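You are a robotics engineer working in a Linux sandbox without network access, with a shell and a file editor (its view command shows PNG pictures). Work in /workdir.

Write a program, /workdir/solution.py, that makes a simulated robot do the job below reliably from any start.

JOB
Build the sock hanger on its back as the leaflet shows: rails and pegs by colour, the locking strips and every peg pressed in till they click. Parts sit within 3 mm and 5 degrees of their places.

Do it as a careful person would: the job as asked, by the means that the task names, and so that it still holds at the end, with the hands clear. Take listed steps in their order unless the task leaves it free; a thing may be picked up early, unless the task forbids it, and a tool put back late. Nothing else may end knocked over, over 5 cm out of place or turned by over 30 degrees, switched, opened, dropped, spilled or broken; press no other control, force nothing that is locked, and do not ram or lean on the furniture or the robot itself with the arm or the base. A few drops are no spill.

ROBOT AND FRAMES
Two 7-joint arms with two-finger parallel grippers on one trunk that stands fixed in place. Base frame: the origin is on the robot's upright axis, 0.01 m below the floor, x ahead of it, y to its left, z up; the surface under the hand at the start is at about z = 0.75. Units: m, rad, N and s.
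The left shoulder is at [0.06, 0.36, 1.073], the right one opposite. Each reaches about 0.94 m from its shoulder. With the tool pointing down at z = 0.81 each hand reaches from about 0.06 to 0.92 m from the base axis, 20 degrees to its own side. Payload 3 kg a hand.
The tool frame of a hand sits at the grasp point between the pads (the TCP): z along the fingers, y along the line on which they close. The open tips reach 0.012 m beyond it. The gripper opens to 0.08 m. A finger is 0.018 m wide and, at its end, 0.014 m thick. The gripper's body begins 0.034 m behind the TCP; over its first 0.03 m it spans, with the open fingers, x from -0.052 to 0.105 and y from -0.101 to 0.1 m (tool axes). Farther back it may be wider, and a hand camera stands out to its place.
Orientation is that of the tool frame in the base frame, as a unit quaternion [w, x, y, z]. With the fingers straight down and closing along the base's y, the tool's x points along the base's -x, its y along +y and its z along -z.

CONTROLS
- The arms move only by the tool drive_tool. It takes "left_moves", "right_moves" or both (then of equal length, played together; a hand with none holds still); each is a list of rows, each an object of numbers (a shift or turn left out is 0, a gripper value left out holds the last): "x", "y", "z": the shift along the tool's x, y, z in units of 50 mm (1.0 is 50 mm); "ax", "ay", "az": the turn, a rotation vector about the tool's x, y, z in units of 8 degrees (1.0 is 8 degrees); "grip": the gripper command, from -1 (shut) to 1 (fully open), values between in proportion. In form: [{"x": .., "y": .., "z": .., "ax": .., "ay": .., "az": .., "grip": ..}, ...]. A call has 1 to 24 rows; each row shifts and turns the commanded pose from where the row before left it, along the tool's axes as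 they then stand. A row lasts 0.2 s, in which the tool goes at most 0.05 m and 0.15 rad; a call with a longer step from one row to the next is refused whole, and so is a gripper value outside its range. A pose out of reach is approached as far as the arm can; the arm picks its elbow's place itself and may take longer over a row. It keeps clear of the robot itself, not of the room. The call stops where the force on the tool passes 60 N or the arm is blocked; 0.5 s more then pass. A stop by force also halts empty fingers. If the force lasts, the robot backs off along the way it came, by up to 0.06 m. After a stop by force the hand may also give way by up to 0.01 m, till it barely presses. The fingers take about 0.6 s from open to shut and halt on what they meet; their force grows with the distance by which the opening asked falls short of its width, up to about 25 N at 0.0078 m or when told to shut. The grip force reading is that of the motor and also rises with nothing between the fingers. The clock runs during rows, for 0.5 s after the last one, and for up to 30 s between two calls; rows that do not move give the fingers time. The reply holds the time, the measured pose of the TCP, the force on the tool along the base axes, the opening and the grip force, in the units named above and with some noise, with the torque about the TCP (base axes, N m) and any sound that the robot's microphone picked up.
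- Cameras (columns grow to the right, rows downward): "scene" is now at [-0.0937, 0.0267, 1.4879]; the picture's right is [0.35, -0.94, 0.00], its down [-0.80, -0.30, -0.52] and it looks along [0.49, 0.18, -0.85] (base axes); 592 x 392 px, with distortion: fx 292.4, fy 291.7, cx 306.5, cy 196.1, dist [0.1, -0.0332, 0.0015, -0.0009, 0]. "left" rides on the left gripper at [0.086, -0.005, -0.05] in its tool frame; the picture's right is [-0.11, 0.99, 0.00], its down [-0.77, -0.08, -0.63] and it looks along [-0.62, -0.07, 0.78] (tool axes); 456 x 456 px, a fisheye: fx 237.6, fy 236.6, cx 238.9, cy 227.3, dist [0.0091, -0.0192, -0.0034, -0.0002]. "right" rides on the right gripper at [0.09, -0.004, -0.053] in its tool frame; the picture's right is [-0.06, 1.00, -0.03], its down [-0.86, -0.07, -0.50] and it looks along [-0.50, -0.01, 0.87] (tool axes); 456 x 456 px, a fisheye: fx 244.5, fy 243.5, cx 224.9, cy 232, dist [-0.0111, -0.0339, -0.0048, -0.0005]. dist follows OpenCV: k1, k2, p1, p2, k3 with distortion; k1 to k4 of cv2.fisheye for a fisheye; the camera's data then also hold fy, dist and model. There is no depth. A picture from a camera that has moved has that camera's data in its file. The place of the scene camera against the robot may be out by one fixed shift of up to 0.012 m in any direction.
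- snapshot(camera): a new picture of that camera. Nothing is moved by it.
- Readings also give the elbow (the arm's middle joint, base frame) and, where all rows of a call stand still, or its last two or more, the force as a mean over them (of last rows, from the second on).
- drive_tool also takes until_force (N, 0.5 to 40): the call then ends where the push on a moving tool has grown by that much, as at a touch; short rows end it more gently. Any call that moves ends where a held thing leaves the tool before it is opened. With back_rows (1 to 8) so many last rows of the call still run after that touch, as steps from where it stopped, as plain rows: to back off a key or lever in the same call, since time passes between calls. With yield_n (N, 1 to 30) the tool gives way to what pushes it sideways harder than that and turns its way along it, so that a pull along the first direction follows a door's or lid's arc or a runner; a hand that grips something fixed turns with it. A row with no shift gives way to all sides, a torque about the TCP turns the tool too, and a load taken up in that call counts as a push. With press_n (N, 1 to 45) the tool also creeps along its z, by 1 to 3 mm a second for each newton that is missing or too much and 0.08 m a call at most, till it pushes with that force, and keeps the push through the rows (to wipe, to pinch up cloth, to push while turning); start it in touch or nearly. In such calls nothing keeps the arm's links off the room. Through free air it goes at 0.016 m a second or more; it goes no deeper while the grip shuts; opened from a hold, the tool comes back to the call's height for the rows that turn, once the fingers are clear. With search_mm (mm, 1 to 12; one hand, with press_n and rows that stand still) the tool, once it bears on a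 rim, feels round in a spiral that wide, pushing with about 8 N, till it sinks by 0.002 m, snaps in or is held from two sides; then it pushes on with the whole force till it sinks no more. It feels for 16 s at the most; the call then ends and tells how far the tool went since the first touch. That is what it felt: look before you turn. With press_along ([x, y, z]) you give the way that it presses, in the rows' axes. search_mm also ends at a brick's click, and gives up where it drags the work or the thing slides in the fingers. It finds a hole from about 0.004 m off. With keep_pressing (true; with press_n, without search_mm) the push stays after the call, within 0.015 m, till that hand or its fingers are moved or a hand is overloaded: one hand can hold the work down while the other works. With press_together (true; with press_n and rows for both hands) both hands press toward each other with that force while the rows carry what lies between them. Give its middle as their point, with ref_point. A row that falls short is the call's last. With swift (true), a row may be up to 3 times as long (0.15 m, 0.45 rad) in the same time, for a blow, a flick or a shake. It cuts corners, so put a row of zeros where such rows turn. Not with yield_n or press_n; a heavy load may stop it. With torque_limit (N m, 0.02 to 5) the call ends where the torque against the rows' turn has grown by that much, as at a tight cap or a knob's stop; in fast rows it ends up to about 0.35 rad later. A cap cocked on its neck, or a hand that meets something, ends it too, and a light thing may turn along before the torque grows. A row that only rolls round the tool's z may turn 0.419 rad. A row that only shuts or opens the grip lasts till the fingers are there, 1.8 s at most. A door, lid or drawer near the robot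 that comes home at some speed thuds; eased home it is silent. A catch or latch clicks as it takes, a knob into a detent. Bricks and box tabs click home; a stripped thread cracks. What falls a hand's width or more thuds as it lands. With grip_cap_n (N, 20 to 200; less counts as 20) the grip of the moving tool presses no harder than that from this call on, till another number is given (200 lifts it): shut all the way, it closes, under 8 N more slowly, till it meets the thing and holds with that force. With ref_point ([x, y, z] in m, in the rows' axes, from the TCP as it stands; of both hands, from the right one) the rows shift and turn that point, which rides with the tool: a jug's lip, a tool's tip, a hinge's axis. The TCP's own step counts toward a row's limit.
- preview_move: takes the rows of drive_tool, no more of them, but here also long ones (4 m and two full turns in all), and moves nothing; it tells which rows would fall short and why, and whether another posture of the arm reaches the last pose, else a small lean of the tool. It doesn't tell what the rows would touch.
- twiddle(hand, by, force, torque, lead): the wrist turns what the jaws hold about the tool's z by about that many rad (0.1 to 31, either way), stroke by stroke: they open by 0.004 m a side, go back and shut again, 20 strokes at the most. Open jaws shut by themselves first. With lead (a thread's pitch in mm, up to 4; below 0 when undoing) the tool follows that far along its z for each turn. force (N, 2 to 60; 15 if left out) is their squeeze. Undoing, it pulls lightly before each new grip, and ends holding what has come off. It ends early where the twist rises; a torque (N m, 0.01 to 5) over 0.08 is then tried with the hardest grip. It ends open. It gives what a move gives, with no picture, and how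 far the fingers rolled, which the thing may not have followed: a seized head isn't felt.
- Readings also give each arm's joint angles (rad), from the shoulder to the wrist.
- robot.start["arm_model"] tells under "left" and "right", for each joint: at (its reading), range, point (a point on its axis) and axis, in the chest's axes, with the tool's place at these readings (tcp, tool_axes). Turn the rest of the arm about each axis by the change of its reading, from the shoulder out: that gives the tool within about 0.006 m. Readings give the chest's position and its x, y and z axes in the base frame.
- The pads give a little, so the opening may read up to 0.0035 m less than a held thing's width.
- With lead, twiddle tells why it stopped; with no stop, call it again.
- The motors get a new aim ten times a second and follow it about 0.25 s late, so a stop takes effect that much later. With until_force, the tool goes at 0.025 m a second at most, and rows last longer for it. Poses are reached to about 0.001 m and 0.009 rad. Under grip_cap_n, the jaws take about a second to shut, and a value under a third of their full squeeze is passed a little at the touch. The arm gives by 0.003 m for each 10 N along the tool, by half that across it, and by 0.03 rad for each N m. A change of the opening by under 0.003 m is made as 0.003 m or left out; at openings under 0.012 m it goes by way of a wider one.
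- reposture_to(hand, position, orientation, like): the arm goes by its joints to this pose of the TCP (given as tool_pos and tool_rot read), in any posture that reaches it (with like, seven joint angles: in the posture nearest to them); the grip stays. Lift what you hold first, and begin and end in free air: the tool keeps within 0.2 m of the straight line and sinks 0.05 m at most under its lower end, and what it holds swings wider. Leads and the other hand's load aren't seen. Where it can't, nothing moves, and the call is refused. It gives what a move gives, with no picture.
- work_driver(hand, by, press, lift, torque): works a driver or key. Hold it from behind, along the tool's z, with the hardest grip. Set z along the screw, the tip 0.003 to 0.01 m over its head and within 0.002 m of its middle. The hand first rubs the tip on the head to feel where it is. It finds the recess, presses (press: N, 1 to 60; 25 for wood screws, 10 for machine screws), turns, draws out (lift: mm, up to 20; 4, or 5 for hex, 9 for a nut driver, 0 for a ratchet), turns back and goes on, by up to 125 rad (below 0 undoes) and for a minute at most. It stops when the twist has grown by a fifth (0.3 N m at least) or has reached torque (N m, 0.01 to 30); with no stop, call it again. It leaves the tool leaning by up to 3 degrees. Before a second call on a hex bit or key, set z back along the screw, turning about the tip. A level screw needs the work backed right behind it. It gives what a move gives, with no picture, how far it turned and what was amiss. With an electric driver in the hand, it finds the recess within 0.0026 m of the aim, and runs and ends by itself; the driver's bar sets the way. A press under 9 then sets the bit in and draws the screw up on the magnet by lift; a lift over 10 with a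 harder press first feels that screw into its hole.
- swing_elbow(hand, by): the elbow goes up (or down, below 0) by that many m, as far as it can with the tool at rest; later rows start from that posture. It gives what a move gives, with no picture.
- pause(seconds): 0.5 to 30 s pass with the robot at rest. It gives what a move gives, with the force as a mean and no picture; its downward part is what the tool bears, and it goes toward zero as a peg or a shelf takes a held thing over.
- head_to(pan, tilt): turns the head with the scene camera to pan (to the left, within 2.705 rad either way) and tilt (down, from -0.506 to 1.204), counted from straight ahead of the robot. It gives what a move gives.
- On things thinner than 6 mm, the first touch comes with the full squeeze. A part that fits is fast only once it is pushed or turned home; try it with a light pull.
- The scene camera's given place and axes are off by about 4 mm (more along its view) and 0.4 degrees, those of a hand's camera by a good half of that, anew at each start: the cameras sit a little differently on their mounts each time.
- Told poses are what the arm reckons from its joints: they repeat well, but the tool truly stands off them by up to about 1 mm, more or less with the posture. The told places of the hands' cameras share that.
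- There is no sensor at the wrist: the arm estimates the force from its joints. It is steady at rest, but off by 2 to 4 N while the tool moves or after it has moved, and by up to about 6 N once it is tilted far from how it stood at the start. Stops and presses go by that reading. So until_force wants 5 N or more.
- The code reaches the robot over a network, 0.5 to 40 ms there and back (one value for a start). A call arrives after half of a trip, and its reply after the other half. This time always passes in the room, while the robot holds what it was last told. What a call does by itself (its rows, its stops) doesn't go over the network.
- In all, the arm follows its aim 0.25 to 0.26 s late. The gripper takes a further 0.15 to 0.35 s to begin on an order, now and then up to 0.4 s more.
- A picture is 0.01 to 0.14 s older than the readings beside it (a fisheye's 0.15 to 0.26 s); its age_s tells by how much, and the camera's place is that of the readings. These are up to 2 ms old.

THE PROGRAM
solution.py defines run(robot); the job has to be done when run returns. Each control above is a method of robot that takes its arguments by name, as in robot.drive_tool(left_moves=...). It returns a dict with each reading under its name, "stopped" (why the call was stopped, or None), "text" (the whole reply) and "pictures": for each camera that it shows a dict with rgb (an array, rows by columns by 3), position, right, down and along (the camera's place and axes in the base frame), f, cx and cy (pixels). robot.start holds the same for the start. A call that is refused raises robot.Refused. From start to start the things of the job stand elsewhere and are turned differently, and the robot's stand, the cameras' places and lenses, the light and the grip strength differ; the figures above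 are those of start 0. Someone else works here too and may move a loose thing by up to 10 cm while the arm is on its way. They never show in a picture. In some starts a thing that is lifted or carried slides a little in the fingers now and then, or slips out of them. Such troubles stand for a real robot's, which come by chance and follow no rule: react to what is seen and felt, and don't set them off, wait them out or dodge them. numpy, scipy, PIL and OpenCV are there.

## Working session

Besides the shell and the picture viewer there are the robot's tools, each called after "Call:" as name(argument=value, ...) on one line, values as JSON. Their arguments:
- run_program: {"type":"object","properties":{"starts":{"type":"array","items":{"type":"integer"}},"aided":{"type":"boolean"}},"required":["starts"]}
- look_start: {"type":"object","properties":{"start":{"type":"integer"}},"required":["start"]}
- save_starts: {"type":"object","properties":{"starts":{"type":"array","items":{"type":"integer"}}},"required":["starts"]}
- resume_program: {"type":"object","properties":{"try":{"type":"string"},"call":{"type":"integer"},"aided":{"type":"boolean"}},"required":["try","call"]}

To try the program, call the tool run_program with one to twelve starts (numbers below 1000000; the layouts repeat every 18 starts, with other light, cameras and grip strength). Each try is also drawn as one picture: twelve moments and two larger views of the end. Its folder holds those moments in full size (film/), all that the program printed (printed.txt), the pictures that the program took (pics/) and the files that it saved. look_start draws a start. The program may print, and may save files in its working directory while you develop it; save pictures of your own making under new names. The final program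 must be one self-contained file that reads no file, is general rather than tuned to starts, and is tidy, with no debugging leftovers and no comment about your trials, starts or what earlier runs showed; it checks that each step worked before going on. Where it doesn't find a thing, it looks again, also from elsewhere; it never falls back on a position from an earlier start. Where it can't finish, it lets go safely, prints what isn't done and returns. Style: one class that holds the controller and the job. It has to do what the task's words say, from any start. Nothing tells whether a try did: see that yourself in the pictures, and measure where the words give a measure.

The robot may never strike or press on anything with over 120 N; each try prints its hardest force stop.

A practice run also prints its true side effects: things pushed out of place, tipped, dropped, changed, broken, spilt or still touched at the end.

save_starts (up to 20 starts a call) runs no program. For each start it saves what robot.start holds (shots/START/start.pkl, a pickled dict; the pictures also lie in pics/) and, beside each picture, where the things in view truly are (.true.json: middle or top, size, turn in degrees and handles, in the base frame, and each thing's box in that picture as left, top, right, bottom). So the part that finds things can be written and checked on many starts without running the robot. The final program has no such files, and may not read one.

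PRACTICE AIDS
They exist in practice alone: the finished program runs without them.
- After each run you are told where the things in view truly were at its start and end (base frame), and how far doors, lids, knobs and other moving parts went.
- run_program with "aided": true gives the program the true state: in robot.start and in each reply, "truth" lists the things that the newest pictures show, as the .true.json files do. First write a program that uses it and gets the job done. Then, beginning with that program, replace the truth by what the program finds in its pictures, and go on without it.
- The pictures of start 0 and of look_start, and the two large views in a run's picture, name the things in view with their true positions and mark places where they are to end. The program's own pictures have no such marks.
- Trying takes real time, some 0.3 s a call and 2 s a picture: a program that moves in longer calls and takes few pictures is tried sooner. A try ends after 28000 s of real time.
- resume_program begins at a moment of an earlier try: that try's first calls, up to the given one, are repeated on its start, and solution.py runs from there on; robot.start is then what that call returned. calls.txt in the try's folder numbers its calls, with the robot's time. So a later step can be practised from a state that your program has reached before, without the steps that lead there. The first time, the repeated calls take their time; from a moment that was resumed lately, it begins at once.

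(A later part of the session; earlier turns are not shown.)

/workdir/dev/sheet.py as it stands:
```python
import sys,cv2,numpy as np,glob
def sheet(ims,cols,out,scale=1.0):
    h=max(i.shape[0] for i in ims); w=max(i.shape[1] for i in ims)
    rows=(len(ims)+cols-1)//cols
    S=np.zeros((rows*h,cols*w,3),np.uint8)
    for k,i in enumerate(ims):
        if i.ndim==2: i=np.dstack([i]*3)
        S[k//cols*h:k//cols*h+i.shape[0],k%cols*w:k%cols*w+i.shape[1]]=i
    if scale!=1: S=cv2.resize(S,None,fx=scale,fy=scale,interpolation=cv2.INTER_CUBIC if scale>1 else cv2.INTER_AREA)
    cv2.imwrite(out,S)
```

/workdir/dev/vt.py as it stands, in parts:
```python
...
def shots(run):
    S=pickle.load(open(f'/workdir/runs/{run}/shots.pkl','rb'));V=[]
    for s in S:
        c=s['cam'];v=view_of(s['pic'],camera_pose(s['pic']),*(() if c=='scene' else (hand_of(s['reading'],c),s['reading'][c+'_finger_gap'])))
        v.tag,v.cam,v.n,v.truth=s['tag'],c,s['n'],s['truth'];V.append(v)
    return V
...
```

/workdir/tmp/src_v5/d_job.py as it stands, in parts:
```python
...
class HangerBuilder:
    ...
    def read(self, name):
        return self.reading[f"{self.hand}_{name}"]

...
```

Call:
run_program(starts=[77,78,79,80], aided=true)

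```text
start 77: the program ran to its end; ended at 934 s after 436 calls; force stops 0; side effects: sa yellow peg0 was dropped, not set down; picture: runs/028_start77/film.png
truly, at the start (base frame, m): hanger frame middle [0.538, 0.103, 0.763], turned -98.0 degrees; blue rail middle [0.477, 0.45, 0.756], turned -105.0 degrees; yellow rail middle [0.402, 0.266, 0.756], turned -4.0 degrees; green rail middle [0.747, 0.138, 0.756], turned 2.0 degrees; pink rail middle [0.591, 0.315, 0.756], turned -103.0 degrees; blue swivel peg middle [0.597, -0.19, 0.792], turned -88.0 degrees; blue swivel peg middle [0.647, -0.294, 0.792], turned -150.0 degrees; blue swivel peg middle [0.542, -0.187, 0.792], turned 43.0 degrees; yellow swivel peg middle [0.536, -0.288, 0.792], turned 99.0 degrees; yellow swivel peg middle [0.539, -0.237, 0.792], turned -48.0 degrees; yellow swivel peg middle [0.591, -0.291, 0.792], turned 95.0 degrees; green swivel peg middle [0.594, -0.24, 0.792], turned 11.0 degrees; green swivel peg middle [0.652, -0.193, 0.792], turned 2.0 degrees; green swivel peg middle [0.544, -0.137, 0.792], turned 39.0 degrees; pink swivel peg middle [0.655, -0.143, 0.792], turned -18.0 degrees; pink swivel peg middle [0.6, -0.14, 0.792], turned -5.0 degrees
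truly, at the end (base frame, m): hanger frame middle [0.543, 0.1, 0.763], turned -97.0 degrees; blue rail middle [0.556, 0.208, 0.764], turned -97.0 degrees; yellow rail middle [0.547, 0.137, 0.764], turned 83.0 degrees; green rail middle [0.539, 0.064, 0.764], turned 83.0 degrees; pink rail middle [0.529, -0.008, 0.764], turned -97.0 degrees; blue swivel peg middle [0.504, 0.214, 0.798], turned -97.0 degrees; blue swivel peg middle [0.556, 0.208, 0.798], turned 83.0 degrees; blue swivel peg middle [0.608, 0.201, 0.799], turned 83.0 degrees; yellow swivel peg middle [0.499, 0.106, 0.766], turned 83.0 degrees; yellow swivel peg middle [0.547, 0.137, 0.798], turned 82.0 degrees; yellow swivel peg middle [0.592, -0.29, 0.792], turned 95.0 degrees; green swivel peg middle [0.595, -0.24, 0.792], turned 11.0 degrees; green swivel peg middle [0.653, -0.192, 0.792], turned 2.0 degrees; green swivel peg middle [0.546, -0.135, 0.792], turned 39.0 degrees; pink swivel peg middle [0.656, -0.142, 0.792], turned -19.0 degrees; pink swivel peg middle [0.601, -0.139, 0.792], turned -6.0 degrees
Stopped: too many looks. Not put in: a yellow peg, a yellow peg, a green peg, a green peg, a green peg, a pink peg, a pink peg, a pink peg.
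s1.006 G22  yRlw. bRl. pRl. gR(LOST@105)(face 0 t0 z-0)?l. oSl.P! oSl.P! bPl! bPr.! bPr{slid@272 -1 3 t0}{slid@273 1 3 t0}! yPr<thud@284><DROP@285>(LOST@285)(face 0 t0 z0)r(down@298)(LOST@303)(face 0 t0 z-1)(LOST@312)(face 0 t0 z-1)?r{kick@337 z2 t3}Hs-5.! yPr<DROP@370>(LOST@370)(face 1 t22 z13)(LOST@382)(face 1 t23 z11)?(LOST@396)(face 1 t22 z11)?(LOST@405)(face 1 t23 z11)?(LOST@419)(face 1 t23 z11)? tilts 68,

start 78: the program ran to its end; ended at 601 s after 285 calls; force stops 1, the hardest at 60 N; side effects: none; picture: runs/028_start78/film.png
truly, at the start (base frame, m): hanger frame middle [0.491, 0.119, 0.764], turned -84.0 degrees; blue rail middle [0.514, 0.431, 0.757], turned -90.0 degrees; yellow rail middle [0.653, 0.047, 0.757], turned -12.0 degrees; green rail middle [0.61, 0.541, 0.757], turned -65.0 degrees; pink rail middle [0.338, 0.134, 0.757], turned 2.0 degrees; blue swivel peg middle [0.504, -0.199, 0.794], turned 37.0 degrees; blue swivel peg middle [0.392, -0.157, 0.794], turned -97.0 degrees; blue swivel peg middle [0.479, -0.082, 0.794], turned -67.0 degrees; yellow swivel peg middle [0.582, -0.201, 0.794], turned -44.0 degrees; yellow swivel peg middle [0.548, -0.161, 0.794], turned 31.0 degrees; yellow swivel peg middle [0.46, -0.237, 0.794], turned -146.0 degrees; green swivel peg middle [0.426, -0.197, 0.794], turned 16.0 degrees; green swivel peg middle [0.495, -0.276, 0.794], turned 124.0 degrees; green swivel peg middle [0.538, -0.239, 0.794], turned -97.0 degrees; pink swivel peg middle [0.513, -0.122, 0.794], turned -64.0 degrees; pink swivel peg middle [0.436, -0.12, 0.794], turned 112.0 degrees
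truly, at the end (base frame, m): hanger frame middle [0.5, 0.123, 0.764], turned -84.0 degrees; blue rail middle [0.488, 0.235, 0.765], turned -84.0 degrees; yellow rail middle [0.496, 0.161, 0.765], turned 96.0 degrees; green rail middle [0.504, 0.085, 0.765], turned -84.0 degrees; pink rail middle [0.512, 0.01, 0.765], turned 96.0 degrees; blue swivel peg middle [0.472, 0.139, 0.76], turned -174.0 degrees; blue swivel peg middle [0.489, 0.235, 0.8], turned -83.0 degrees; blue swivel peg middle [0.479, -0.082, 0.794], turned -67.0 degrees; yellow swivel peg middle [0.582, -0.201, 0.794], turned -44.0 degrees; yellow swivel peg middle [0.548, -0.161, 0.794], turned 31.0 degrees; yellow swivel peg middle [0.46, -0.236, 0.794], turned -146.0 degrees; green swivel peg middle [0.426, -0.197, 0.794], turned 16.0 degrees; green swivel peg middle [0.495, -0.276, 0.794], turned 124.0 degrees; green swivel peg middle [0.538, -0.239, 0.794], turned -97.0 degrees; pink swivel peg middle [0.513, -0.122, 0.794], turned -64.0 degrees; pink swivel peg middle [0.436, -0.12, 0.794], turned 112.0 degrees
Stopped: too many looks. Not put in: a blue peg, a blue peg, a yellow peg, a yellow peg, a yellow peg, a green peg, a green peg, a green peg, a pink peg, a pink peg, a pink peg.
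s1.044 G37  gRlw. yRl. bRl. pRl. oSl.P! oSl.P! bP{kick@188 z1 t3}ls-3.s-3! bPl<DROP@218>(LOST@218)(face 1 t0 z6)(LOST@232)(face 1 t8 z6)?(LOST@246)(face 1 t7 z9)?(LOST@255)(face 1 t8 z7)?(LOST@269)(face 1 t7 z4)? tilts 97,2,

start 79: the program ran to its end; ended at 597 s after 243 calls; force stops 0; side effects: none; picture: runs/028_start79/film.png
truly, at the start (base frame, m): hanger frame middle [0.63, 0.185, 0.759], turned -83.0 degrees; blue rail middle [0.502, 0.457, 0.753], turned -55.0 degrees; yellow rail middle [0.452, 0.148, 0.753], turned 11.0 degrees; green rail middle [0.68, 0.374, 0.753], turned -66.0 degrees; pink rail middle [0.481, 0.346, 0.753], turned -82.0 degrees; blue swivel peg middle [0.714, -0.077, 0.786], turned 40.0 degrees; blue swivel peg middle [0.709, -0.007, 0.786], turned -24.0 degrees; blue swivel peg middle [0.788, -0.135, 0.786], turned 177.0 degrees; yellow swivel peg middle [0.677, -0.048, 0.786], turned -50.0 degrees; yellow swivel peg middle [0.682, -0.117, 0.786], turned -141.0 degrees; yellow swivel peg middle [0.746, -0.036, 0.786], turned -12.0 degrees; green swivel peg middle [0.751, -0.106, 0.786], turned -124.0 degrees; green swivel peg middle [0.82, -0.094, 0.786], turned 5.0 degrees; green swivel peg middle [0.645, -0.088, 0.786], turned -74.0 degrees; pink swivel peg middle [0.756, -0.175, 0.786], turned 170.0 degrees; pink swivel peg middle [0.719, -0.146, 0.786], turned -158.0 degrees
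truly, at the end (base frame, m): hanger frame middle [0.635, 0.185, 0.759], turned -82.0 degrees; blue rail middle [0.621, 0.285, 0.76], turned -82.0 degrees; yellow rail middle [0.63, 0.218, 0.76], turned 98.0 degrees; green rail middle [0.639, 0.152, 0.76], turned -82.0 degrees; pink rail middle [0.648, 0.084, 0.76], turned -82.0 degrees; blue swivel peg middle [0.722, 0.034, 0.752], turned -49.0 degrees; blue swivel peg middle [0.709, -0.007, 0.786], turned -24.0 degrees; blue swivel peg middle [0.788, -0.135, 0.786], turned 177.0 degrees; yellow swivel peg middle [0.677, -0.048, 0.786], turned -50.0 degrees; yellow swivel peg middle [0.682, -0.117, 0.786], turned -141.0 degrees; yellow swivel peg middle [0.746, -0.036, 0.786], turned -12.0 degrees; green swivel peg middle [0.751, -0.106, 0.786], turned -124.0 degrees; green swivel peg middle [0.82, -0.094, 0.786], turned 5.0 degrees; green swivel peg middle [0.645, -0.089, 0.786], turned -74.0 degrees; pink swivel peg middle [0.756, -0.175, 0.786], turned 170.0 degrees; pink swivel peg middle [0.719, -0.146, 0.786], turned -158.0 degrees
Stopped: too many looks. Not put in: a blue peg, a blue peg, a blue peg, a yellow peg, a yellow peg, a yellow peg, a green peg, a green peg, a green peg, a pink peg, a pink peg, a pink peg.
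s0.936 G36  gRlw. yRlw. bRlww. pRlw. oSl! oSl! bPl<DROP@168>(LOST@168)(face 1 t14 z8)<OUT@180>(LOST@182)(face 1 t15 z7)?(LOST@196)(face 1 t16 z7)?(LOST@213)(face 1 t0 z-0)?(LOST@228)(face 1 t0 z0)?[c10] tilts 91,

start 80: the program ran to its end; ended at 703 s after 318 calls; force stops 0; side effects: none; picture: runs/028_start80/film.png
truly, at the start (base frame, m): hanger frame middle [0.572, -0.08, 0.753], turned 78.0 degrees; blue rail middle [0.724, 0.249, 0.746], turned -120.0 degrees; yellow rail middle [0.589, 0.139, 0.746], turned -88.0 degrees; green rail middle [0.716, 0.392, 0.746], turned -157.0 degrees; pink rail middle [0.684, 0.218, 0.746], turned -120.0 degrees; blue swivel peg middle [0.545, -0.337, 0.781], turned -115.0 degrees; blue swivel peg middle [0.475, -0.426, 0.781], turned -90.0 degrees; blue swivel peg middle [0.591, -0.394, 0.781], turned -109.0 degrees; yellow swivel peg middle [0.552, -0.288, 0.781], turned -168.0 degrees; yellow swivel peg middle [0.583, -0.443, 0.781], turned -76.0 degrees; yellow swivel peg middle [0.599, -0.345, 0.781], turned 65.0 degrees; green swivel peg middle [0.537, -0.386, 0.781], turned -144.0 degrees; green swivel peg middle [0.606, -0.296, 0.781], turned -136.0 degrees; green swivel peg middle [0.498, -0.279, 0.781], turned -143.0 degrees; pink swivel peg middle [0.491, -0.328, 0.781], turned 129.0 degrees; pink swivel peg middle [0.483, -0.377, 0.781], turned 103.0 degrees
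truly, at the end (base frame, m): hanger frame middle [0.576, -0.082, 0.753], turned 78.0 degrees; blue rail middle [0.555, -0.187, 0.754], turned -102.0 degrees; yellow rail middle [0.569, -0.118, 0.754], turned -102.0 degrees; green rail middle [0.583, -0.048, 0.754], turned -102.0 degrees; pink rail middle [0.598, 0.023, 0.754], turned -102.0 degrees; blue swivel peg middle [0.544, -0.337, 0.781], turned -115.0 degrees; blue swivel peg middle [0.555, -0.187, 0.787], turned -102.0 degrees; blue swivel peg middle [0.545, -0.425, 0.762], turned -84.0 degrees; yellow swivel peg middle [0.552, -0.288, 0.781], turned -168.0 degrees; yellow swivel peg middle [0.583, -0.444, 0.781], turned -51.0 degrees; yellow swivel peg middle [0.598, -0.346, 0.781], turned 65.0 degrees; green swivel peg middle [0.53, -0.378, 0.782], turned 156.0 degrees; green swivel peg middle [0.606, -0.296, 0.781], turned -135.0 degrees; green swivel peg middle [0.498, -0.28, 0.781], turned -142.0 degrees; pink swivel peg middle [0.49, -0.329, 0.781], turned 129.0 degrees; pink swivel peg middle [0.483, -0.378, 0.781], turned 103.0 degrees
Stopped: too many looks. Not put in: a blue peg, a blue peg, a yellow peg, a yellow peg, a yellow peg, a green peg, a green peg, a green peg, a pink peg, a pink peg, a pink peg.
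s0.989 G42  yRl. gRlww. pRl. bRl[c11]{slid@118 1 4 t4}w. oSl.P! oSl.P! bPr<thud@192><DROP@193>(LOST@193)(face seat t0 z7)r.! bPr<thud@240><DROP@241>(LOST@241)(face 1 t4 z17)(LOST@256)(face 1 t1 z15)?[c13](LOST@271)(face 1 t0 z15)?[c15](LOST@285)(face 1 t6 z16)?[c14](LOST@300)(face 1 t6 z15)?[c20] tilts 91,21,
```

```bash
cd /workdir && cat dev/show.py dev/tr.py dev/lost.py; grep -n "snapshot" runs/028_start77/trace.txt | tail -32
```

```text
exec(open('/workdir/dev/vt.py').read())
# show.py run cols scale idx...
S=pickle.load(open(f'/workdir/runs/{sys.argv[1]}/shots.pkl','rb'))
ims=[]
for i in map(int,sys.argv[4:]):
    im=S[i]['pic']['rgb'][...,::-1]
    im=np.ascontiguousarray(im[:,68:524] if S[i]['cam']=='scene' else im[::-1,::-1]);cv2.putText(im,str(i),(4,16),0,.6,(0,255,255),2);ims.append(im)
sheet(ims,int(sys.argv[2]),'/workdir/tmp/a.png',float(sys.argv[3]))
import re,sys
# tr.py run first last  : compact trace between call numbers (first may be a pattern, last a count with +)
L=open(f'/workdir/runs/{sys.argv[1]}/trace.txt').read().split('\n')
a=sys.argv[2]
i=next(k for k,l in enumerate(L) if (l.startswith(a+' ') if a.isdigit() else a in l))
n=int(sys.argv[3]);out=[]
for l in L[i:]:
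    if re.match(r'\d',l):
        n-=1
        if n<0: break
    l=re.sub(r" t [\d.]+ "," ",l);l=re.sub(r"\{'until_force': (\d+)\}",r"uf\1",l);l=re.sub(r"STOP stopped in row \d+ \(\w+ hand\): FORCE","STOP",l)
    l=re.sub(r",? ?'stops so far': '[^']*'","",l).replace('{}','').replace('drive ','').replace('(the readings are from after the stop)','').replace('the force on the tool passed its ','')
    l=re.sub(r"\[(-?0\.\d+), (-?0\.\d+), ([01]\.\d+)\] yaw",lambda m:'%.1f %.1f %.1f y'%tuple(float(x)*1e3 for x in m.groups()),l)
    l=re.sub(r"gap (\S+)",lambda m:'g%.1f'%(float(m[1])*1e3) if float(m[1])<1 else m[0],l).replace(',','').replace('lean ','L')
    l=re.sub(' +',' ',l).replace('[ ','[').replace(' ]',']')
    if 'true-believed' in l and out: out[-1]+=' |'+l.replace('true-believed ','').replace('tilt ','t').replace(' / ','/')
    else: out.append(l)
print('\n'.join(o[:200] for o in out))
exec(open('/workdir/dev/vt.py').read())
# lost.py run n... : saves the views of the nth looks for a lost part into tmp/lost/
import os;os.makedirs('/workdir/tmp/lost',exist_ok=True)
run=sys.argv[1];S=pickle.load(open(f'/workdir/runs/{run}/shots.pkl','rb'))
I=[i for i,s in enumerate(S) if s['cam']=='scene' and s['tag'].startswith('lost') and S[i-1]['cam']!='scene']
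for k in map(int,sys.argv[2:]):
    pickle.dump((run,S[I[k]-3:I[k]+1]),open(f'/workdir/tmp/lost/{run}_{k:02d}.pkl','wb'))
787:318 snapshot right #74 lost yellow peg 2
789:319 snapshot scene #75 lost yellow peg 2
833:321 snapshot right #76 take yellow peg 2
856:340 snapshot left #77 line yellow peg 2
879:349 snapshot left #78 line yellow peg 2
910:363 snapshot right #79 take yellow peg 1
925:372 snapshot right #80 lost yellow peg 1
927:374 snapshot right #81 lost yellow peg 1
929:376 snapshot right #82 lost yellow peg 1
931:377 snapshot scene #83 lost yellow peg 1
984:382 snapshot left #84 take yellow peg 1
988:384 snapshot left #85 lost yellow peg 1
990:386 snapshot left #86 lost yellow peg 1
992:388 snapshot left #87 lost yellow peg 1
994:389 snapshot scene #88 lost yellow peg 1
1038:391 snapshot left #89 take yellow peg 1
1047:398 snapshot left #90 lost yellow peg 1
1049:400 snapshot left #91 lost yellow peg 1
1051:402 snapshot left #92 lost yellow peg 1
1053:403 snapshot scene #93 lost yellow peg 1
1097:405 snapshot left #94 take yellow peg 1
1101:407 snapshot left #95 lost yellow peg 1
1103:409 snapshot left #96 lost yellow peg 1
1105:411 snapshot left #97 lost yellow peg 1
1107:412 snapshot scene #98 lost yellow peg 1
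1151:414 snapshot left #99 take yellow peg 1
1160:421 snapshot left #100 lost yellow peg 1
1162:423 snapshot left #101 lost yellow peg 1
1164:425 snapshot left #102 lost yellow peg 1
1166:426 snapshot scene #103 lost yellow peg 1
1210:428 snapshot left #104 take yellow peg 1
1219:436 snapshot scene #105 take yellow peg 1
```

```bash
cd /workdir && grep -v "      fit" runs/028_start77/trace.txt | awk '/^370 /{f=1} f' | cut -c1-210 | head -60
```

```text
370 drive r 1  t 719.7 [0.504, 0.1304, 0.8636] yaw -6.3 lean 0.1 -3.8 F [-1.5, -0.9, -1.2] gap 0.0 17.5  
<DROP>
   hold changed [ 0.  0.  0.  0. -0.  0.]
-- LOST yellow peg 1
371 drive r 21  t 724.5 [0.5014, 0.1401, 0.879] yaw 100.0 lean 0.1 10.3 F [-1.5, 0.5, -1.1] gap 0.0799 0.0  
372 snapshot right #80 lost yellow peg 1
373 drive r 14  t 727.8 [0.5103, 0.1384, 0.8793] yaw 47.9 lean -0.4 -0.1 F [-1.4, 0.2, -1.0] gap 0.0799 0.0  
374 snapshot right #81 lost yellow peg 1
375 drive r 14  t 731.2 [0.5133, 0.129, 0.8792] yaw -3.9 lean 0.2 10.6 F [-0.4, 0.7, -0.2] gap 0.0799 0.0  
376 snapshot right #82 lost yellow peg 1
377 snapshot scene #83 lost yellow peg 1
   found 1 [497.74 103.72 762.59 -18.87 -16.15 -96.07]
-- take yellow peg 1 left 2.97 [30.    0.   15.51  0.    8.    0.  ] gap 31.5 to None
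378 drive r 24  t 755.6 [0.2611, -0.7367, 1.0459] yaw -62.7 lean -0.3 0.1 F [-0.1, -0.5, -0.1] gap 0.0799 0.1 J [-0.5, -0.4, -0.6, 2.5, -0.3, 1.0, 0.2]  
379 drive r 5  t 757.1 [0.2504, -0.7746, 1.0458] yaw -65.5 lean -0.0 -0.4 F [-0.4, 0.6, -1.5] gap 0.0799 0.1 J [-0.5, -0.3, -0.6, 2.4, -0.2, 1.0, 0.2]  
380 drive l 24  t 762.6 [0.4962, 0.0945, 0.8569] yaw -97.8 lean -0.0 -13.8 F [-0.1, 1.6, 0.4] gap 0.0311 0.0  
381 drive l 4  t 764.0 [0.4962, 0.0941, 0.8345] yaw -97.3 lean -0.0 -13.9 F [0.1, 0.8, 1.1] gap 0.0311 0.1  
382 snapshot left #84 take yellow peg 1
-- LOST yellow peg 1
383 drive l 23  t 769.2 [0.5075, 0.1081, 0.8804] yaw 21.2 lean 0.1 10.5 F [0.0, -0.8, 0.4] gap 0.0799 0.0  
384 snapshot left #85 lost yellow peg 1
385 drive l 14  t 772.6 [0.5058, 0.0984, 0.879] yaw -30.1 lean 0.1 0.0 F [-1.5, 1.1, 0.1] gap 0.0799 0.1  
386 snapshot left #86 lost yellow peg 1
387 drive l 14  t 776.0 [0.4997, 0.0939, 0.8787] yaw -82.1 lean -0.2 10.5 F [-0.6, 0.2, 0.0] gap 0.0799 0.1  
388 snapshot left #87 lost yellow peg 1
389 snapshot scene #88 lost yellow peg 1
   found 1 [498.08 103.62 760.35 -22.14 -13.07 -96.74]
-- take yellow peg 1 left 4.25 [30.    0.   19.08  5.98 11.99 -0.63] gap 38.5 to None
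390 drive l 10  t 799.0 [0.4962, 0.0922, 0.8387] yaw -98.1 lean 2.1 -10.5 F [2.1, -0.2, 0.2] gap 0.0385 0.0  
391 snapshot left #89 take yellow peg 1
392 drive l 2  t 800.0 [0.4964, 0.0888, 0.8277] yaw -98.1 lean 2.0 -10.4 F [1.4, 1.0, 0.3] gap 0.0385 0.0  
393 drive l 1 {'until_force': 12} t 802.1 [0.4969, 0.083, 0.7893] yaw -97.6 lean 1.8 -10.0 F [-0.4, 0.6, 0.4] gap 0.0385 0.1  
394 drive l 1 {'grip_cap_n': 36} t 803.3 [0.4966, 0.0826, 0.7893] yaw -97.6 lean 1.8 -10.0 F [-0.5, 0.7, 0.3] gap 0.0155 21.5  
395 drive l 1  t 804.4 [0.4966, 0.0826, 0.7893] yaw -97.6 lean 1.8 -10.0 F [-0.5, 0.5, 0.3] gap 0.0385 0.1  
396 drive l 5  t 805.9 [0.4961, 0.0915, 0.839] yaw -97.6 lean 1.8 -10.0 F [1.1, 1.5, -0.3] gap 0.0385 0.1  
-- LOST yellow peg 1
397 drive l 22  t 810.9 [0.5067, 0.1068, 0.8791] yaw 21.2 lean -0.2 10.6 F [1.0, -0.2, -0.6] gap 0.0799 0.1  
398 snapshot left #90 lost yellow peg 1
399 drive l 14  t 814.2 [0.5067, 0.0975, 0.8793] yaw -30.5 lean 0.2 0.1 F [1.3, -1.7, 1.3] gap 0.0799 0.2  
400 snapshot left #91 lost yellow peg 1
401 drive l 14  t 817.6 [0.4987, 0.0928, 0.8785] yaw -82.3 lean -0.2 10.3 F [-0.4, 1.6, 0.0] gap 0.0799 0.1  
402 snapshot left #92 lost yellow peg 1
403 snapshot scene #93 lost yellow peg 1
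   found 1 [498.56 103.63 760.61 -21.32 -12.46 -94.33]
-- take yellow peg 1 left 3.68 [30.    0.   18.53  0.    8.    0.  ] gap 38.5 to None
404 drive l 10  t 841.3 [0.5032, 0.0933, 0.8373] yaw -95.9 lean -4.3 -13.3 F [1.1, 0.6, 0.7] gap 0.0385 0.0  
405 snapshot left #94 take yellow peg 1
-- LOST yellow peg 1
406 drive l 22  t 846.4 [0.509, 0.1079, 0.8788] yaw 21.5 lean 0.0 10.6 F [1.6, 0.6, 1.1] gap 0.0795 0.0  
407 snapshot left #95 lost yellow peg 1
408 drive l 14  t 849.8 [0.5064, 0.0982, 0.8794] yaw -30.2 lean 0.0 -0.5 F [0.5, 0.8, 0.4] gap 0.0795 0.1  
409 snapshot left #96 lost yellow peg 1
410 drive l 14  t 853.1 [0.5001, 0.0935, 0.8796] yaw -82.6 lean 0.0 10.4 F [0.2, 0.6, 2.4] gap 0.0795 0.0  
411 snapshot left #97 lost yellow peg 1
412 snapshot scene #98 lost yellow peg 1
   found 1 [499.44 103.53 759.76 -17.19 -18.65 -93.38]
-- take yellow peg 1 left 3.84 [30.    0.   19.03  0.   12.    0.  ] gap 38.5 to None
413 drive l 10  t 877.9 [0.4956, 0.093, 0.8382] yaw -94.2 lean 1.6 -10.2 F [1.1, 0.0, 1.8] gap 0.0389 0.0  
414 snapshot left #99 take yellow peg 1
415 drive l 2  t 878.9 [0.4963, 0.0885, 0.8265] yaw -94.8 lean 2.1 -10.6 F [1.0, 0.7, 2.4] gap 0.0389 0.2  
```

```bash
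cd /workdir && cat dev/vt.py; cat tmp/lf.py; for r in 78 79 80; do echo == $r; grep -n "snapshot" runs/028_start$r/trace.txt | tail -26 | awk '{print $4,$3,$5}' | tr '\n' ';'; echo; done; python3 dev/show.py 028_start77 3 1 80 81 82 84 89 94
```

```text
import sys,pickle,json,glob,time
sys.path.insert(0,'/workdir/dev'); sys.path.insert(0,'/workdir/tmp')
from sheet import sheet
for f in sorted(glob.glob('/workdir/src/*.py')): exec(compile(open(f).read(),f,'exec'))
np.set_printoptions(precision=2,suppress=True,linewidth=200)
def six(p): return untwist(p)/spread(1,1,1,1,1,1)
def hand_of(r,h):
    q=r[h+'_tool_rot'];P=shift(*r[h+'_tool_pos']);P[:3,:3]=Rotation.from_quat(q[1:]+q[:1]).as_matrix();return P@TOOL_TO_HAND
def overlay(view,things,scale,k=2,solids=(),flip=True):
    im=cv2.resize(np.clip(view.rgb[...,::-1],0,255).astype(np.uint8),None,fx=k,fy=k,interpolation=cv2.INTER_CUBIC)
    for t,pose in things:
        own=[(pose,t.shape.boxes*scale)] if t.kind=='frame' else []
        P,u,n,kind=usable_edges(view,t.shape.edges,pose,scale,[*own,*solids])
        if not len(P): continue
        off,hit=find_steps(view,t.colour,u,n,kind,2)
        for a,b,o,h in zip(u,n,off,hit):
            p=(a+.5)*k-.5
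            col=(0,255,0) if h and abs(o)<.8 else (0,0,255)
            cv2.circle(im,tuple(np.int32(p+.5)),1,col,-1)
            if h: cv2.line(im,tuple(np.int32(p+.5)),tuple(np.int32(p+.5+b*o*k*5)),(255,0,255),1)
    return np.ascontiguousarray(im[::-1,::-1]) if flip else im
def shots(run):
    S=pickle.load(open(f'/workdir/runs/{run}/shots.pkl','rb'));V=[]
    for s in S:
        c=s['cam'];v=view_of(s['pic'],camera_pose(s['pic']),*(() if c=='scene' else (hand_of(s['reading'],c),s['reading'][c+'_finger_gap'])))
        v.tag,v.cam,v.n,v.truth=s['tag'],c,s['n'],s['truth'];V.append(v)
    return V
def bgr(v):
    im=np.clip(v.rgb[...,::-1],0,255).astype(np.uint8)
    return np.ascontiguousarray(im if v.cam=='scene' else im[::-1,::-1])
def calibrated():
    from truth import truth
    for k,(run,s,q) in pickle.load(open('/workdir/tmp/cal2.pkl','rb')).items():
        V=shots(run)
        for v in V:
            if v.cam!='scene': v.pose=v.pose@q[v.cam].mount
        yield k,s,{h:q[h].pose for h in q},V,truth(k)
def job_of(run):
    j=HangerBuilder.__new__(HangerBuilder);j.__dict__.update(pickle.load(open(f'/workdir/runs/{run}/state.pkl','rb')))
    V=shots(run)
    for v in V: v.pose=v.pose@j.mounts[v.cam]
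    for t in j.things: t.shape=SHAPES[t.kind]
    return j,V
exec(open('/workdir/dev/vt.py').read())
for f in sorted(glob.glob('/workdir/tmp/lost/*%s*.pkl'%(sys.argv[1] if len(sys.argv)>1 else ''))):
    run,S=pickle.load(open(f,'rb'));t0=time.time()
    j=HangerBuilder.__new__(HangerBuilder);j.__dict__.update(pickle.load(open(f'/workdir/runs/{run}/state.pkl','rb')))
    for t in j.things: t.shape=SHAPES[t.kind]
    V=[view_of(s['pic'],camera_pose(s['pic'])@j.mounts[s['cam']],*(() if s['cam']=='scene' else (hand_of(s['reading'],s['cam']),s['reading'][s['cam']+'_finger_gap']))) for s in S]
    part=next(t for t in j.things if t.name==S[0]['tag'][5:]);vs=V[:3];j.look=lambda c:V[3]
    j.things=[j.frame,j.block,j.leaflet,part]+[t for t in j.things if t.kind=='peg' and t is not part]
    part.base=None;T=[t for s in S for t in s['truth']]
    for t in T:
        if 'frame' in t['name']: j.note_pose(j.frame,level(*t['centre'][:2],j.table,heading(j.frame.pose)+wrap((t['yaw']+90)*DEG-heading(j.frame.pose),np.pi)))
    j.measure(j.frame,vs)
    best={}
    for r in j.lying_fits(part,vs):
        k=[s is r.shape for s in LYING[part.kind]].index(True);m=merit(r)-min(tilt(r.pose),.1)
        if k in (1,2) and part.kind!='peg': k=1+((r.pose@inv(r.shape.side))[:2,2].sum()<0)
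        if k not in best or m>best[k][0]: best[k]=(m,r)
    print(f[-9:-4],'true',[t['tilt'] for t in T if t['name']==part.name][:1],' | '.join('f%d %.2f mk%.2f t%.0f z%.0f'%(k,m,r.marked,tilt(r.pose)/DEG,(r.pose[2,3]-j.table)*1e3) for k,(m,r) in sorted(best.items(),key=lambda a:-a[1][0])),'%.0fs'%(time.time()-t0),flush=True)
== 78
#49 left lost;#50 left lost;#51 left lost;#52 scene lost;#53 left take;#54 left lost;#55 left lost;#56 left lost;#57 scene lost;#58 left take;#59 left lost;#60 left lost;#61 left lost;#62 scene lost;#63 left take;#64 left lost;#65 left lost;#66 left lost;#67 scene lost;#68 left take;#69 left lost;#70 left lost;#71 left lost;#72 scene lost;#73 left take;#74 scene take;
== 79
#44 left lost;#45 left lost;#46 left lost;#47 scene lost;#48 left take;#49 left lost;#50 left lost;#51 left lost;#52 scene lost;#53 left take;#54 left lost;#55 left lost;#56 left lost;#57 scene lost;#58 right take;#59 right lost;#60 right lost;#61 right lost;#62 scene lost;#63 right take;#64 right lost;#65 right lost;#66 right lost;#67 scene lost;#68 left take;#69 scene take;
== 80
#55 right lost;#56 right lost;#57 right lost;#58 scene lost;#59 right take;#60 right lost;#61 right lost;#62 right lost;#63 scene lost;#64 right take;#65 right lost;#66 right lost;#67 right lost;#68 scene lost;#69 right take;#70 right lost;#71 right lost;#72 right lost;#73 scene lost;#74 right take;#75 right lost;#76 right lost;#77 right lost;#78 scene lost;#79 right take;#80 scene take;
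```

View /workdir/tmp/a.png

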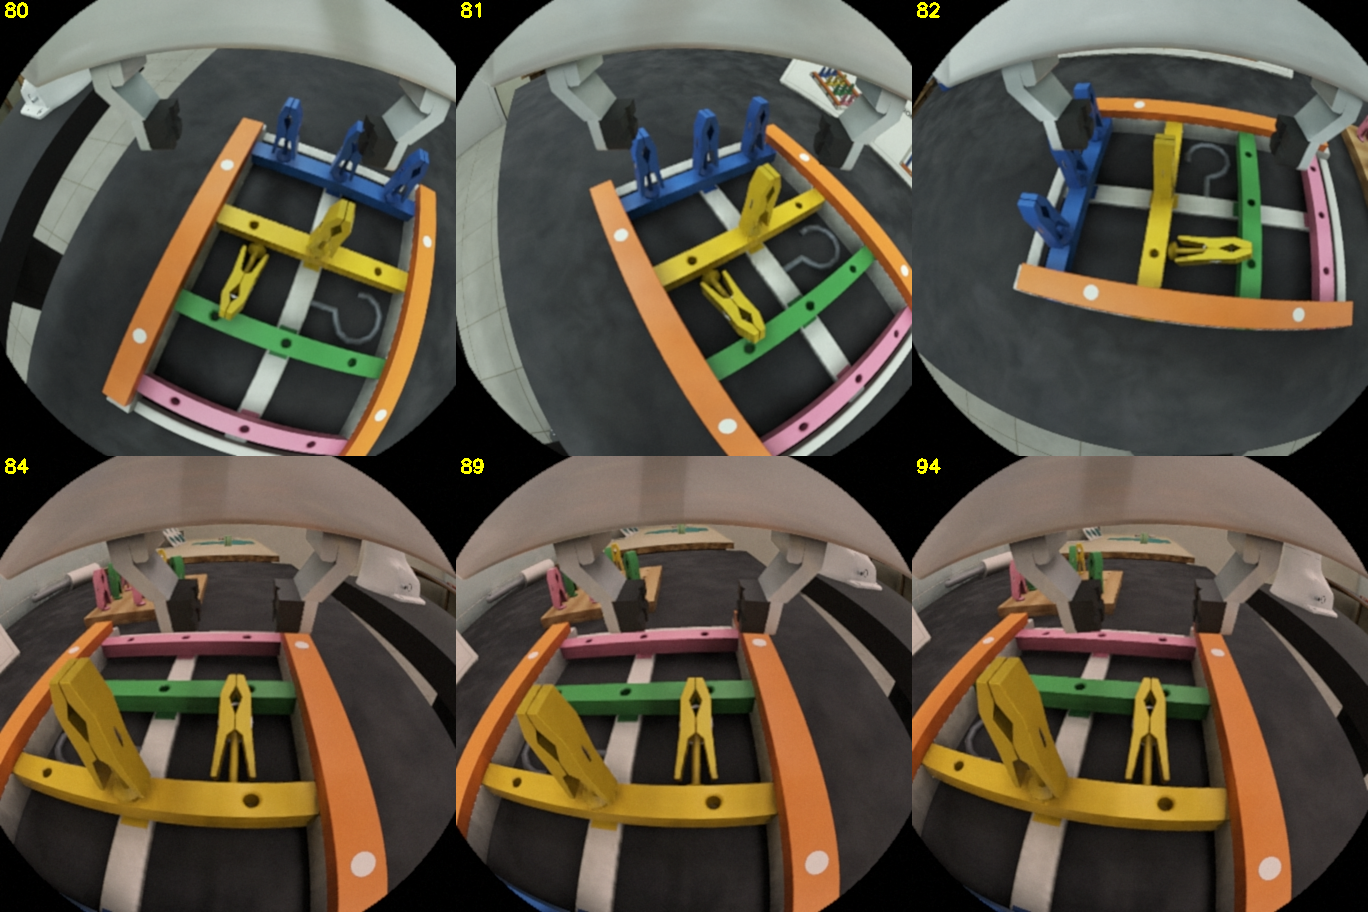

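```bash
cd /workdir && cat > dev/shows.py <<'E'
exec(open('/workdir/dev/vt.py').read())
# shows.py cols scale run:idx,idx ...
ims=[]
for a in sys.argv[3:]:
    run,I=a.split(':');S=pickle.load(open(f'/workdir/runs/{run}/shots.pkl','rb'))
    for i in map(int,I.split(',')):
        im=S[i]['pic']['rgb'][...,::-1]
        im=np.ascontiguousarray(im[:,68:524] if S[i]['cam']=='scene' else im[::-1,::-1]);cv2.putText(im,run[-2:]+':'+str(i),(4,16),0,.6,(0,255,255),2);ims.append(im)
sheet(ims,int(sys.argv[1]),'/workdir/tmp/a.png',float(sys.argv[2]))
E
python3 dev/shows.py 4 0.8 028_start78:49,53,60,73 028_start79:44,48,55,68 028_start80:55,59,66,79; for r in 78 79 80; do echo == $r;  grep -v "      fit" runs/028_start$r/trace.txt | awk '/<DROP>/{f=1} f' | grep -E "until_force|grip_cap|^--|found|STOP" | cut -c1-200 | sed -E 's/ t [0-9.]+//' | tail -22; done
```

```text
== 78
   found 1 [ 506.55  125.78  755.16   -0.01    0.02 -147.65]
-- take blue peg 6 left 3.40 [ 15.    -0.    14.61   0.     0.   180.  ] gap 27.3 to None
229 drive l 1 {'until_force': 12} [0.4945, 0.1188, 0.7691] yaw 32.2 lean 0.1 0.1 F [0.6, -1.0, -0.1] gap 0.0267 0.2  
230 drive l 1 {'grip_cap_n': 36} [0.4945, 0.1188, 0.7691] yaw 32.2 lean 0.1 0.1 F [0.6, -0.9, -0.1] gap 0.0176 35.0  
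-- LOST blue peg 6
   found 1 [ 506.93  124.92  754.53    7.19   -7.43 -146.58]
-- take blue peg 6 left 6.33 [  0.     0.    27.06   0.    28.16 177.78] gap 39.3 to None
243 drive l 1 {'until_force': 12} [0.5043, 0.1297, 0.7804] yaw 32.7 lean 11.1 -3.5 F [0.3, -1.0, 0.5] gap 0.0389 0.1  
244 drive l 1 {'grip_cap_n': 36} [0.5049, 0.1299, 0.7808] yaw 32.8 lean 11.1 -3.6 F [0.3, -0.7, 2.3] gap 0.0 0.3  
-- LOST blue peg 6
   found 1 [ 469.96  137.49  757.66    9.69   -3.99 -167.71]
-- take blue peg 6 left 4.88 [  0.     0.    23.93   0.    28.16 177.78] gap 39.3 to None
-- LOST blue peg 6
   found 1 [ 469.97  137.24  755.56    8.92   -7.33 -167.94]
-- take blue peg 6 left 5.88 [  0.     0.    27.06   0.    28.16 177.78] gap 39.3 to None
266 drive l 1 {'until_force': 12} [0.4669, 0.1389, 0.7818] yaw 12.4 lean 12.4 -5.6 F [0.8, 0.4, -0.3] gap 0.0391 0.0  
267 drive l 1 {'grip_cap_n': 36} [0.4683, 0.1387, 0.7849] yaw 12.6 lean 12.5 -5.2 F [0.0, 0.2, 0.8] gap 0.0 22.6 STOP stopped in row 1 (left hand): the force on the tool passed its limit at 60
-- LOST blue peg 6
   found 1 [ 473.09  128.9   753.14   11.48    0.3  -175.95]
-- take blue peg 6 left 6.19 [-15.     0.    27.06   0.    28.16 177.78] gap 39.3 to None
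280 drive l 1 {'until_force': 12} [0.4852, 0.1312, 0.7818] yaw 4.4 lean 18.3 -7.5 F [0.1, -0.4, -1.3] gap 0.0391 0.1  {'stops so far': '1, the hardest at 60 N'}
281 drive l 1 {'grip_cap_n': 36} [0.4852, 0.1311, 0.7819] yaw 4.4 lean 18.3 -7.5 F [0.3, -1.4, -1.4] gap 0.0 37.0  {'stops so far': '1, the hardest at 60 N'}
== 79
   found 1 [710.63  47.13 754.84  10.49 -12.61 107.51]
-- take blue peg 7 left 7.37 [  15.     -0.     22.77  -43.14   -9.07 -173.02] gap 30.1 to None
179 drive l 1 {'until_force': 12} [0.7065, 0.0562, 0.7804] yaw -72.1 lean 9.3 -14.1 F [1.0, -0.6, -0.7] gap 0.029 0.0  
180 drive l 1 {'grip_cap_n': 36} [0.707, 0.0559, 0.7827] yaw -72.1 lean 9.6 -14.4 F [1.7, -0.3, -1.3] gap 0.0 10.0 STOP stopped in row 1 (left hand): the held thing left the tool 
-- LOST blue peg 7
   found 1 [721.85  42.92 753.64  12.62 -12.56 106.55]
-- take blue peg 7 left 8.09 [  0.     0.    25.31  24.41 -27.5  173.65] gap 37.1 to None
193 drive l 1 {'until_force': 12} [0.7231, 0.0382, 0.7785] yaw -74.2 lean -16.1 -0.6 F [0.6, -2.3, -0.9] gap 0.0377 0.0  
194 drive l 1 {'grip_cap_n': 36} [0.7231, 0.0383, 0.7786] yaw -74.2 lean -16.0 -0.6 F [0.7, -2.3, -1.0] gap 0.0 0.1  
-- LOST blue peg 7
   found 1 [708.86  42.98 753.56  11.5  -15.89 126.09]
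-- take blue peg 7 right 6.45 [30.    0.   17.34  0.   36.    0.  ] gap 30.1 to None
210 drive r 1 {'until_force': 12} [0.6913, 0.0617, 0.777] yaw 124.7 lean -7.3 21.8 F [0.2, 1.0, -0.2] gap 0.0304 0.0  
211 drive r 1 {'grip_cap_n': 36} [0.6909, 0.0621, 0.7786] yaw 124.8 lean -7.5 21.9 F [-0.1, 0.8, 3.9] gap 0.0 2.1  
-- LOST blue peg 7
   found 1 [718.49  34.19 746.37  -0.11   0.02 136.99]
-- take blue peg 7 right 10.86 [ 30.     0.    25.39 -11.82  23.91   2.51] gap 30.1 to None
225 drive r 1 {'until_force': 12} [0.6967, 0.0539, 0.7719] yaw 139.8 lean -11.6 24.3 F [-0.6, 0.4, 1.1] gap 0.029 0.1  
226 drive r 1 {'grip_cap_n': 36} [0.6966, 0.0539, 0.7714] yaw 139.8 lean -11.6 24.3 F [0.9, 0.4, 0.5] gap 0.0 4.2  
-- LOST blue peg 7
   found 1 [722.07  34.58 746.97  -0.15  -0.05 131.74]
-- take blue peg 7 left 8.87 [  0.     0.    25.63  30.73 -18.32 174.29] gap 37.1 to None
== 80
253 drive r 1 {'until_force': 12} [0.5837, -0.4106, 0.7827] yaw 136.8 lean 15.1 -1.8 F [-0.4, 0.7, -1.0] gap 0.038 0.1  
254 drive r 1 {'grip_cap_n': 36} [0.5839, -0.411, 0.7827] yaw 136.9 lean 15.0 -2.4 F [-0.6, 0.5, -0.8] gap 0.0 0.3  
-- LOST blue peg 10
   found 1 [ 572.35 -399.16  755.24    1.34    0.09  -43.44]
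-- take blue peg 10 right 15.27 [  15.     -0.     27.08   -6.18  -28.04 -177.06] gap 38.2 to None
268 drive r 1 {'until_force': 12} [0.5826, -0.4103, 0.7822] yaw 136.9 lean 16.7 -4.8 F [-2.5, 0.5, -1.1] gap 0.038 0.0  
269 drive r 1 {'grip_cap_n': 36} [0.5826, -0.4103, 0.7822] yaw 136.9 lean 16.7 -4.8 F [-2.2, 0.4, -1.1] gap 0.0 0.0  
-- LOST blue peg 10
   found 1 [ 570.49 -401.57  754.68    0.04    0.05  -45.8 ]
-- take blue peg 10 right 14.83 [ 15.     0.    27.58 -17.97   7.93   1.26] gap 38.2 to None
282 drive r 1 {'until_force': 12} [0.5812, -0.413, 0.7811] yaw -44.1 lean -17.7 8.2 F [-1.4, 0.6, -0.4] gap 0.038 0.1  
283 drive r 1 {'grip_cap_n': 36} [0.5813, -0.413, 0.7811] yaw -44.1 lean -17.7 8.2 F [-1.3, 0.7, -0.4] gap 0.0 42.0  
-- LOST blue peg 10
   found 1 [ 566.99 -405.47  756.      5.6    -1.89  -54.55]
-- take blue peg 10 right 20.55 [ 15.    -0.    25.48   0.    28.16 177.78] gap 31.2 to None
297 drive r 1 {'until_force': 12} [0.5724, -0.4195, 0.7799] yaw 125.1 lean 12.5 -1.0 F [0.3, -0.1, -0.2] gap 0.031 0.1  
298 drive r 1 {'grip_cap_n': 36} [0.5725, -0.4194, 0.7799] yaw 125.1 lean 12.4 -1.0 F [0.2, -0.1, 0.0] gap 0.0 0.0  
-- LOST blue peg 10
   found 1 [ 554.47 -415.38  755.18    5.18   -3.94  -77.43]
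-- take blue peg 10 right 24.29 [-15.     0.    27.08  -6.18  28.04 177.06] gap 38.2 to None
312 drive r 1 {'until_force': 12} [0.548, -0.4009, 0.7822] yaw 101.9 lean 12.0 4.0 F [-0.3, 0.2, -0.1] gap 0.0376 0.0  
313 drive r 1 {'grip_cap_n': 36} [0.548, -0.4008, 0.7822] yaw 102.1 lean 12.0 4.0 F [-0.2, 0.2, -0.2] gap 0.0 0.0  
```

View /workdir/tmp/a.png

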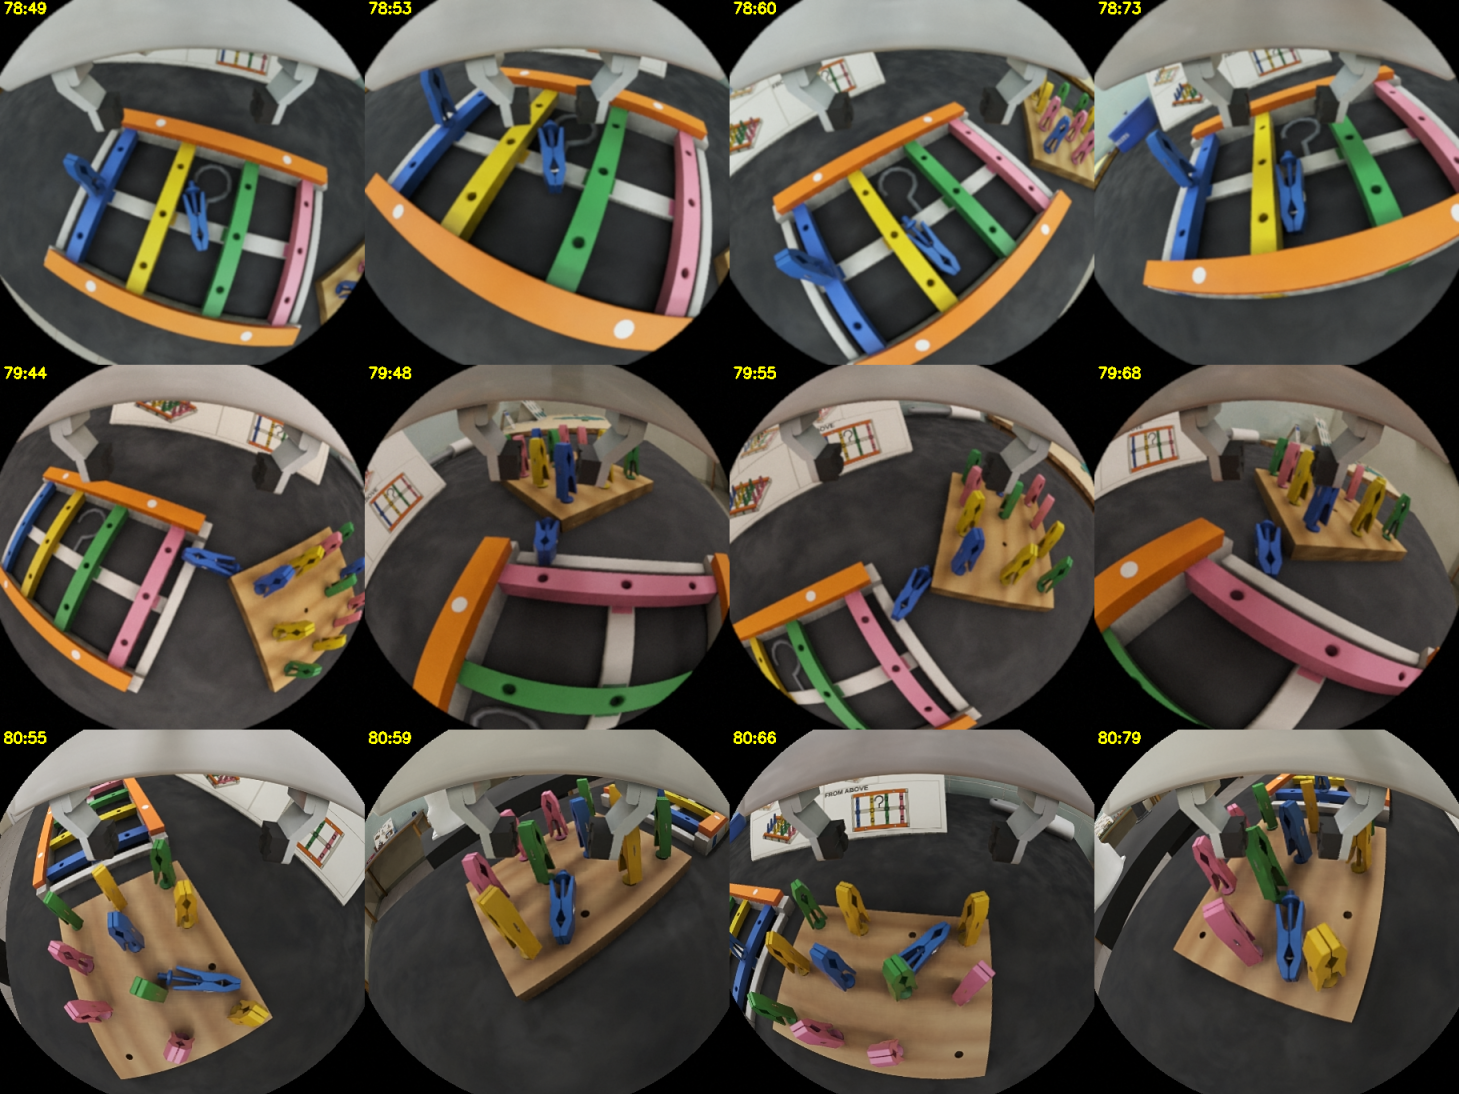

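```bash
cd /workdir && for d in runs/0[01]*_* runs/02[0-5]_*; do [ -f $d/trace.txt ] || continue; grep -q "<DROP>" $d/trace.txt && continue; np=$(grep -c "^== .*peg" $d/trace.txt); [ $np -ge 1 ] || continue; echo "$d pegs=$np $(awk '/^== /{p=$0} /-- LOST/{ if (p!=q) printf "[%s] ", $0; q=p}' $d/trace.txt)"; done
```

```text
runs/007_start9 pegs=6 
runs/015_start31 pegs=12 
runs/015_start34 pegs=1 
runs/015_start35 pegs=12 
runs/020_start38 pegs=12 
runs/020_start44 pegs=12 
runs/020_start48 pegs=1 
runs/020_start51 pegs=4 
runs/020_start52 pegs=7 
runs/022_start36 pegs=12 
runs/022_start48 pegs=12 
runs/022_start51 pegs=8 
runs/023_start71 pegs=12 
runs/024_start55 pegs=12 [-- LOST orange strip 2] 
runs/024_start57 pegs=12 
runs/024_start58 pegs=12 
runs/024_start59 pegs=12 
runs/024_start60 pegs=7 [-- LOST green peg 5] 
runs/024_start61 pegs=12 
runs/024_start62 pegs=12 
runs/025_start58 pegs=12 [-- LOST yellow peg 8] 
runs/025_start64 pegs=12 
runs/025_start65 pegs=12 
runs/025_start67 pegs=12 [-- LOST yellow rail] 
runs/025_start68 pegs=12 
runs/025_start76 pegs=12 
```

```bash
cd /workdir && for d in runs/0[01]*_* runs/02[0-7]_*; do [ -f $d/trace.txt ] || continue; awk -v d=$d '/^== /{p=$2" "$3} /grip_cap/{g=$1} /left the tool/{print d, p, "grip@" g, substr($0,1,60)}' $d/trace.txt; done; grep -n "LOST" runs/024_start60/trace.txt | head -2; for r in 020_start48 020_start51 020_start52 022_start51 015_start34 024_start60; do tail -c 400 runs/$r/printed.txt | tail -2 | cut -c1-300; done
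```

```text
runs/022_start44 orange strip grip@149 150 drive l 3  t 280.1 [0.7638, 0.0189, 0.773] yaw -104.5 le
runs/022_start52 pink rail grip@116 118 drive l 21  t 224.0 [0.4729, 0.4712, 0.8041] yaw 82.9 le
runs/024_start55 orange strip grip@141 143 drive l 16  t 261.0 [0.5685, 0.3315, 0.7993] yaw -24.2 l
runs/024_start60 green peg grip@338 340 drive l 24  t 545.8 [0.52, -0.1733, 0.8954] yaw -148.7 l
runs/024_start63 green rail grip@85 87 drive l 12  t 199.0 [0.5205, -0.0515, 0.8211] yaw 0.2 lea
runs/027_start72 green rail grip@52 54 drive l 16  t 133.4 [0.4033, 0.6907, 0.8208] yaw 17.1 lea
runs/027_start72 orange strip grip@262 264 drive l 22  t 636.2 [0.4743, 0.3792, 0.8382] yaw -43.2 l
746:-- LOST green peg 5
RuntimeError: the blue peg 1 won't go home

RuntimeError: the yellow peg 5 won't go home

RuntimeError: the left arm was stopped on its way

RuntimeError: the green peg 4 won't go home

RuntimeError: the wood block is nowhere to be seen

RuntimeError: the right arm was stopped on its way
```

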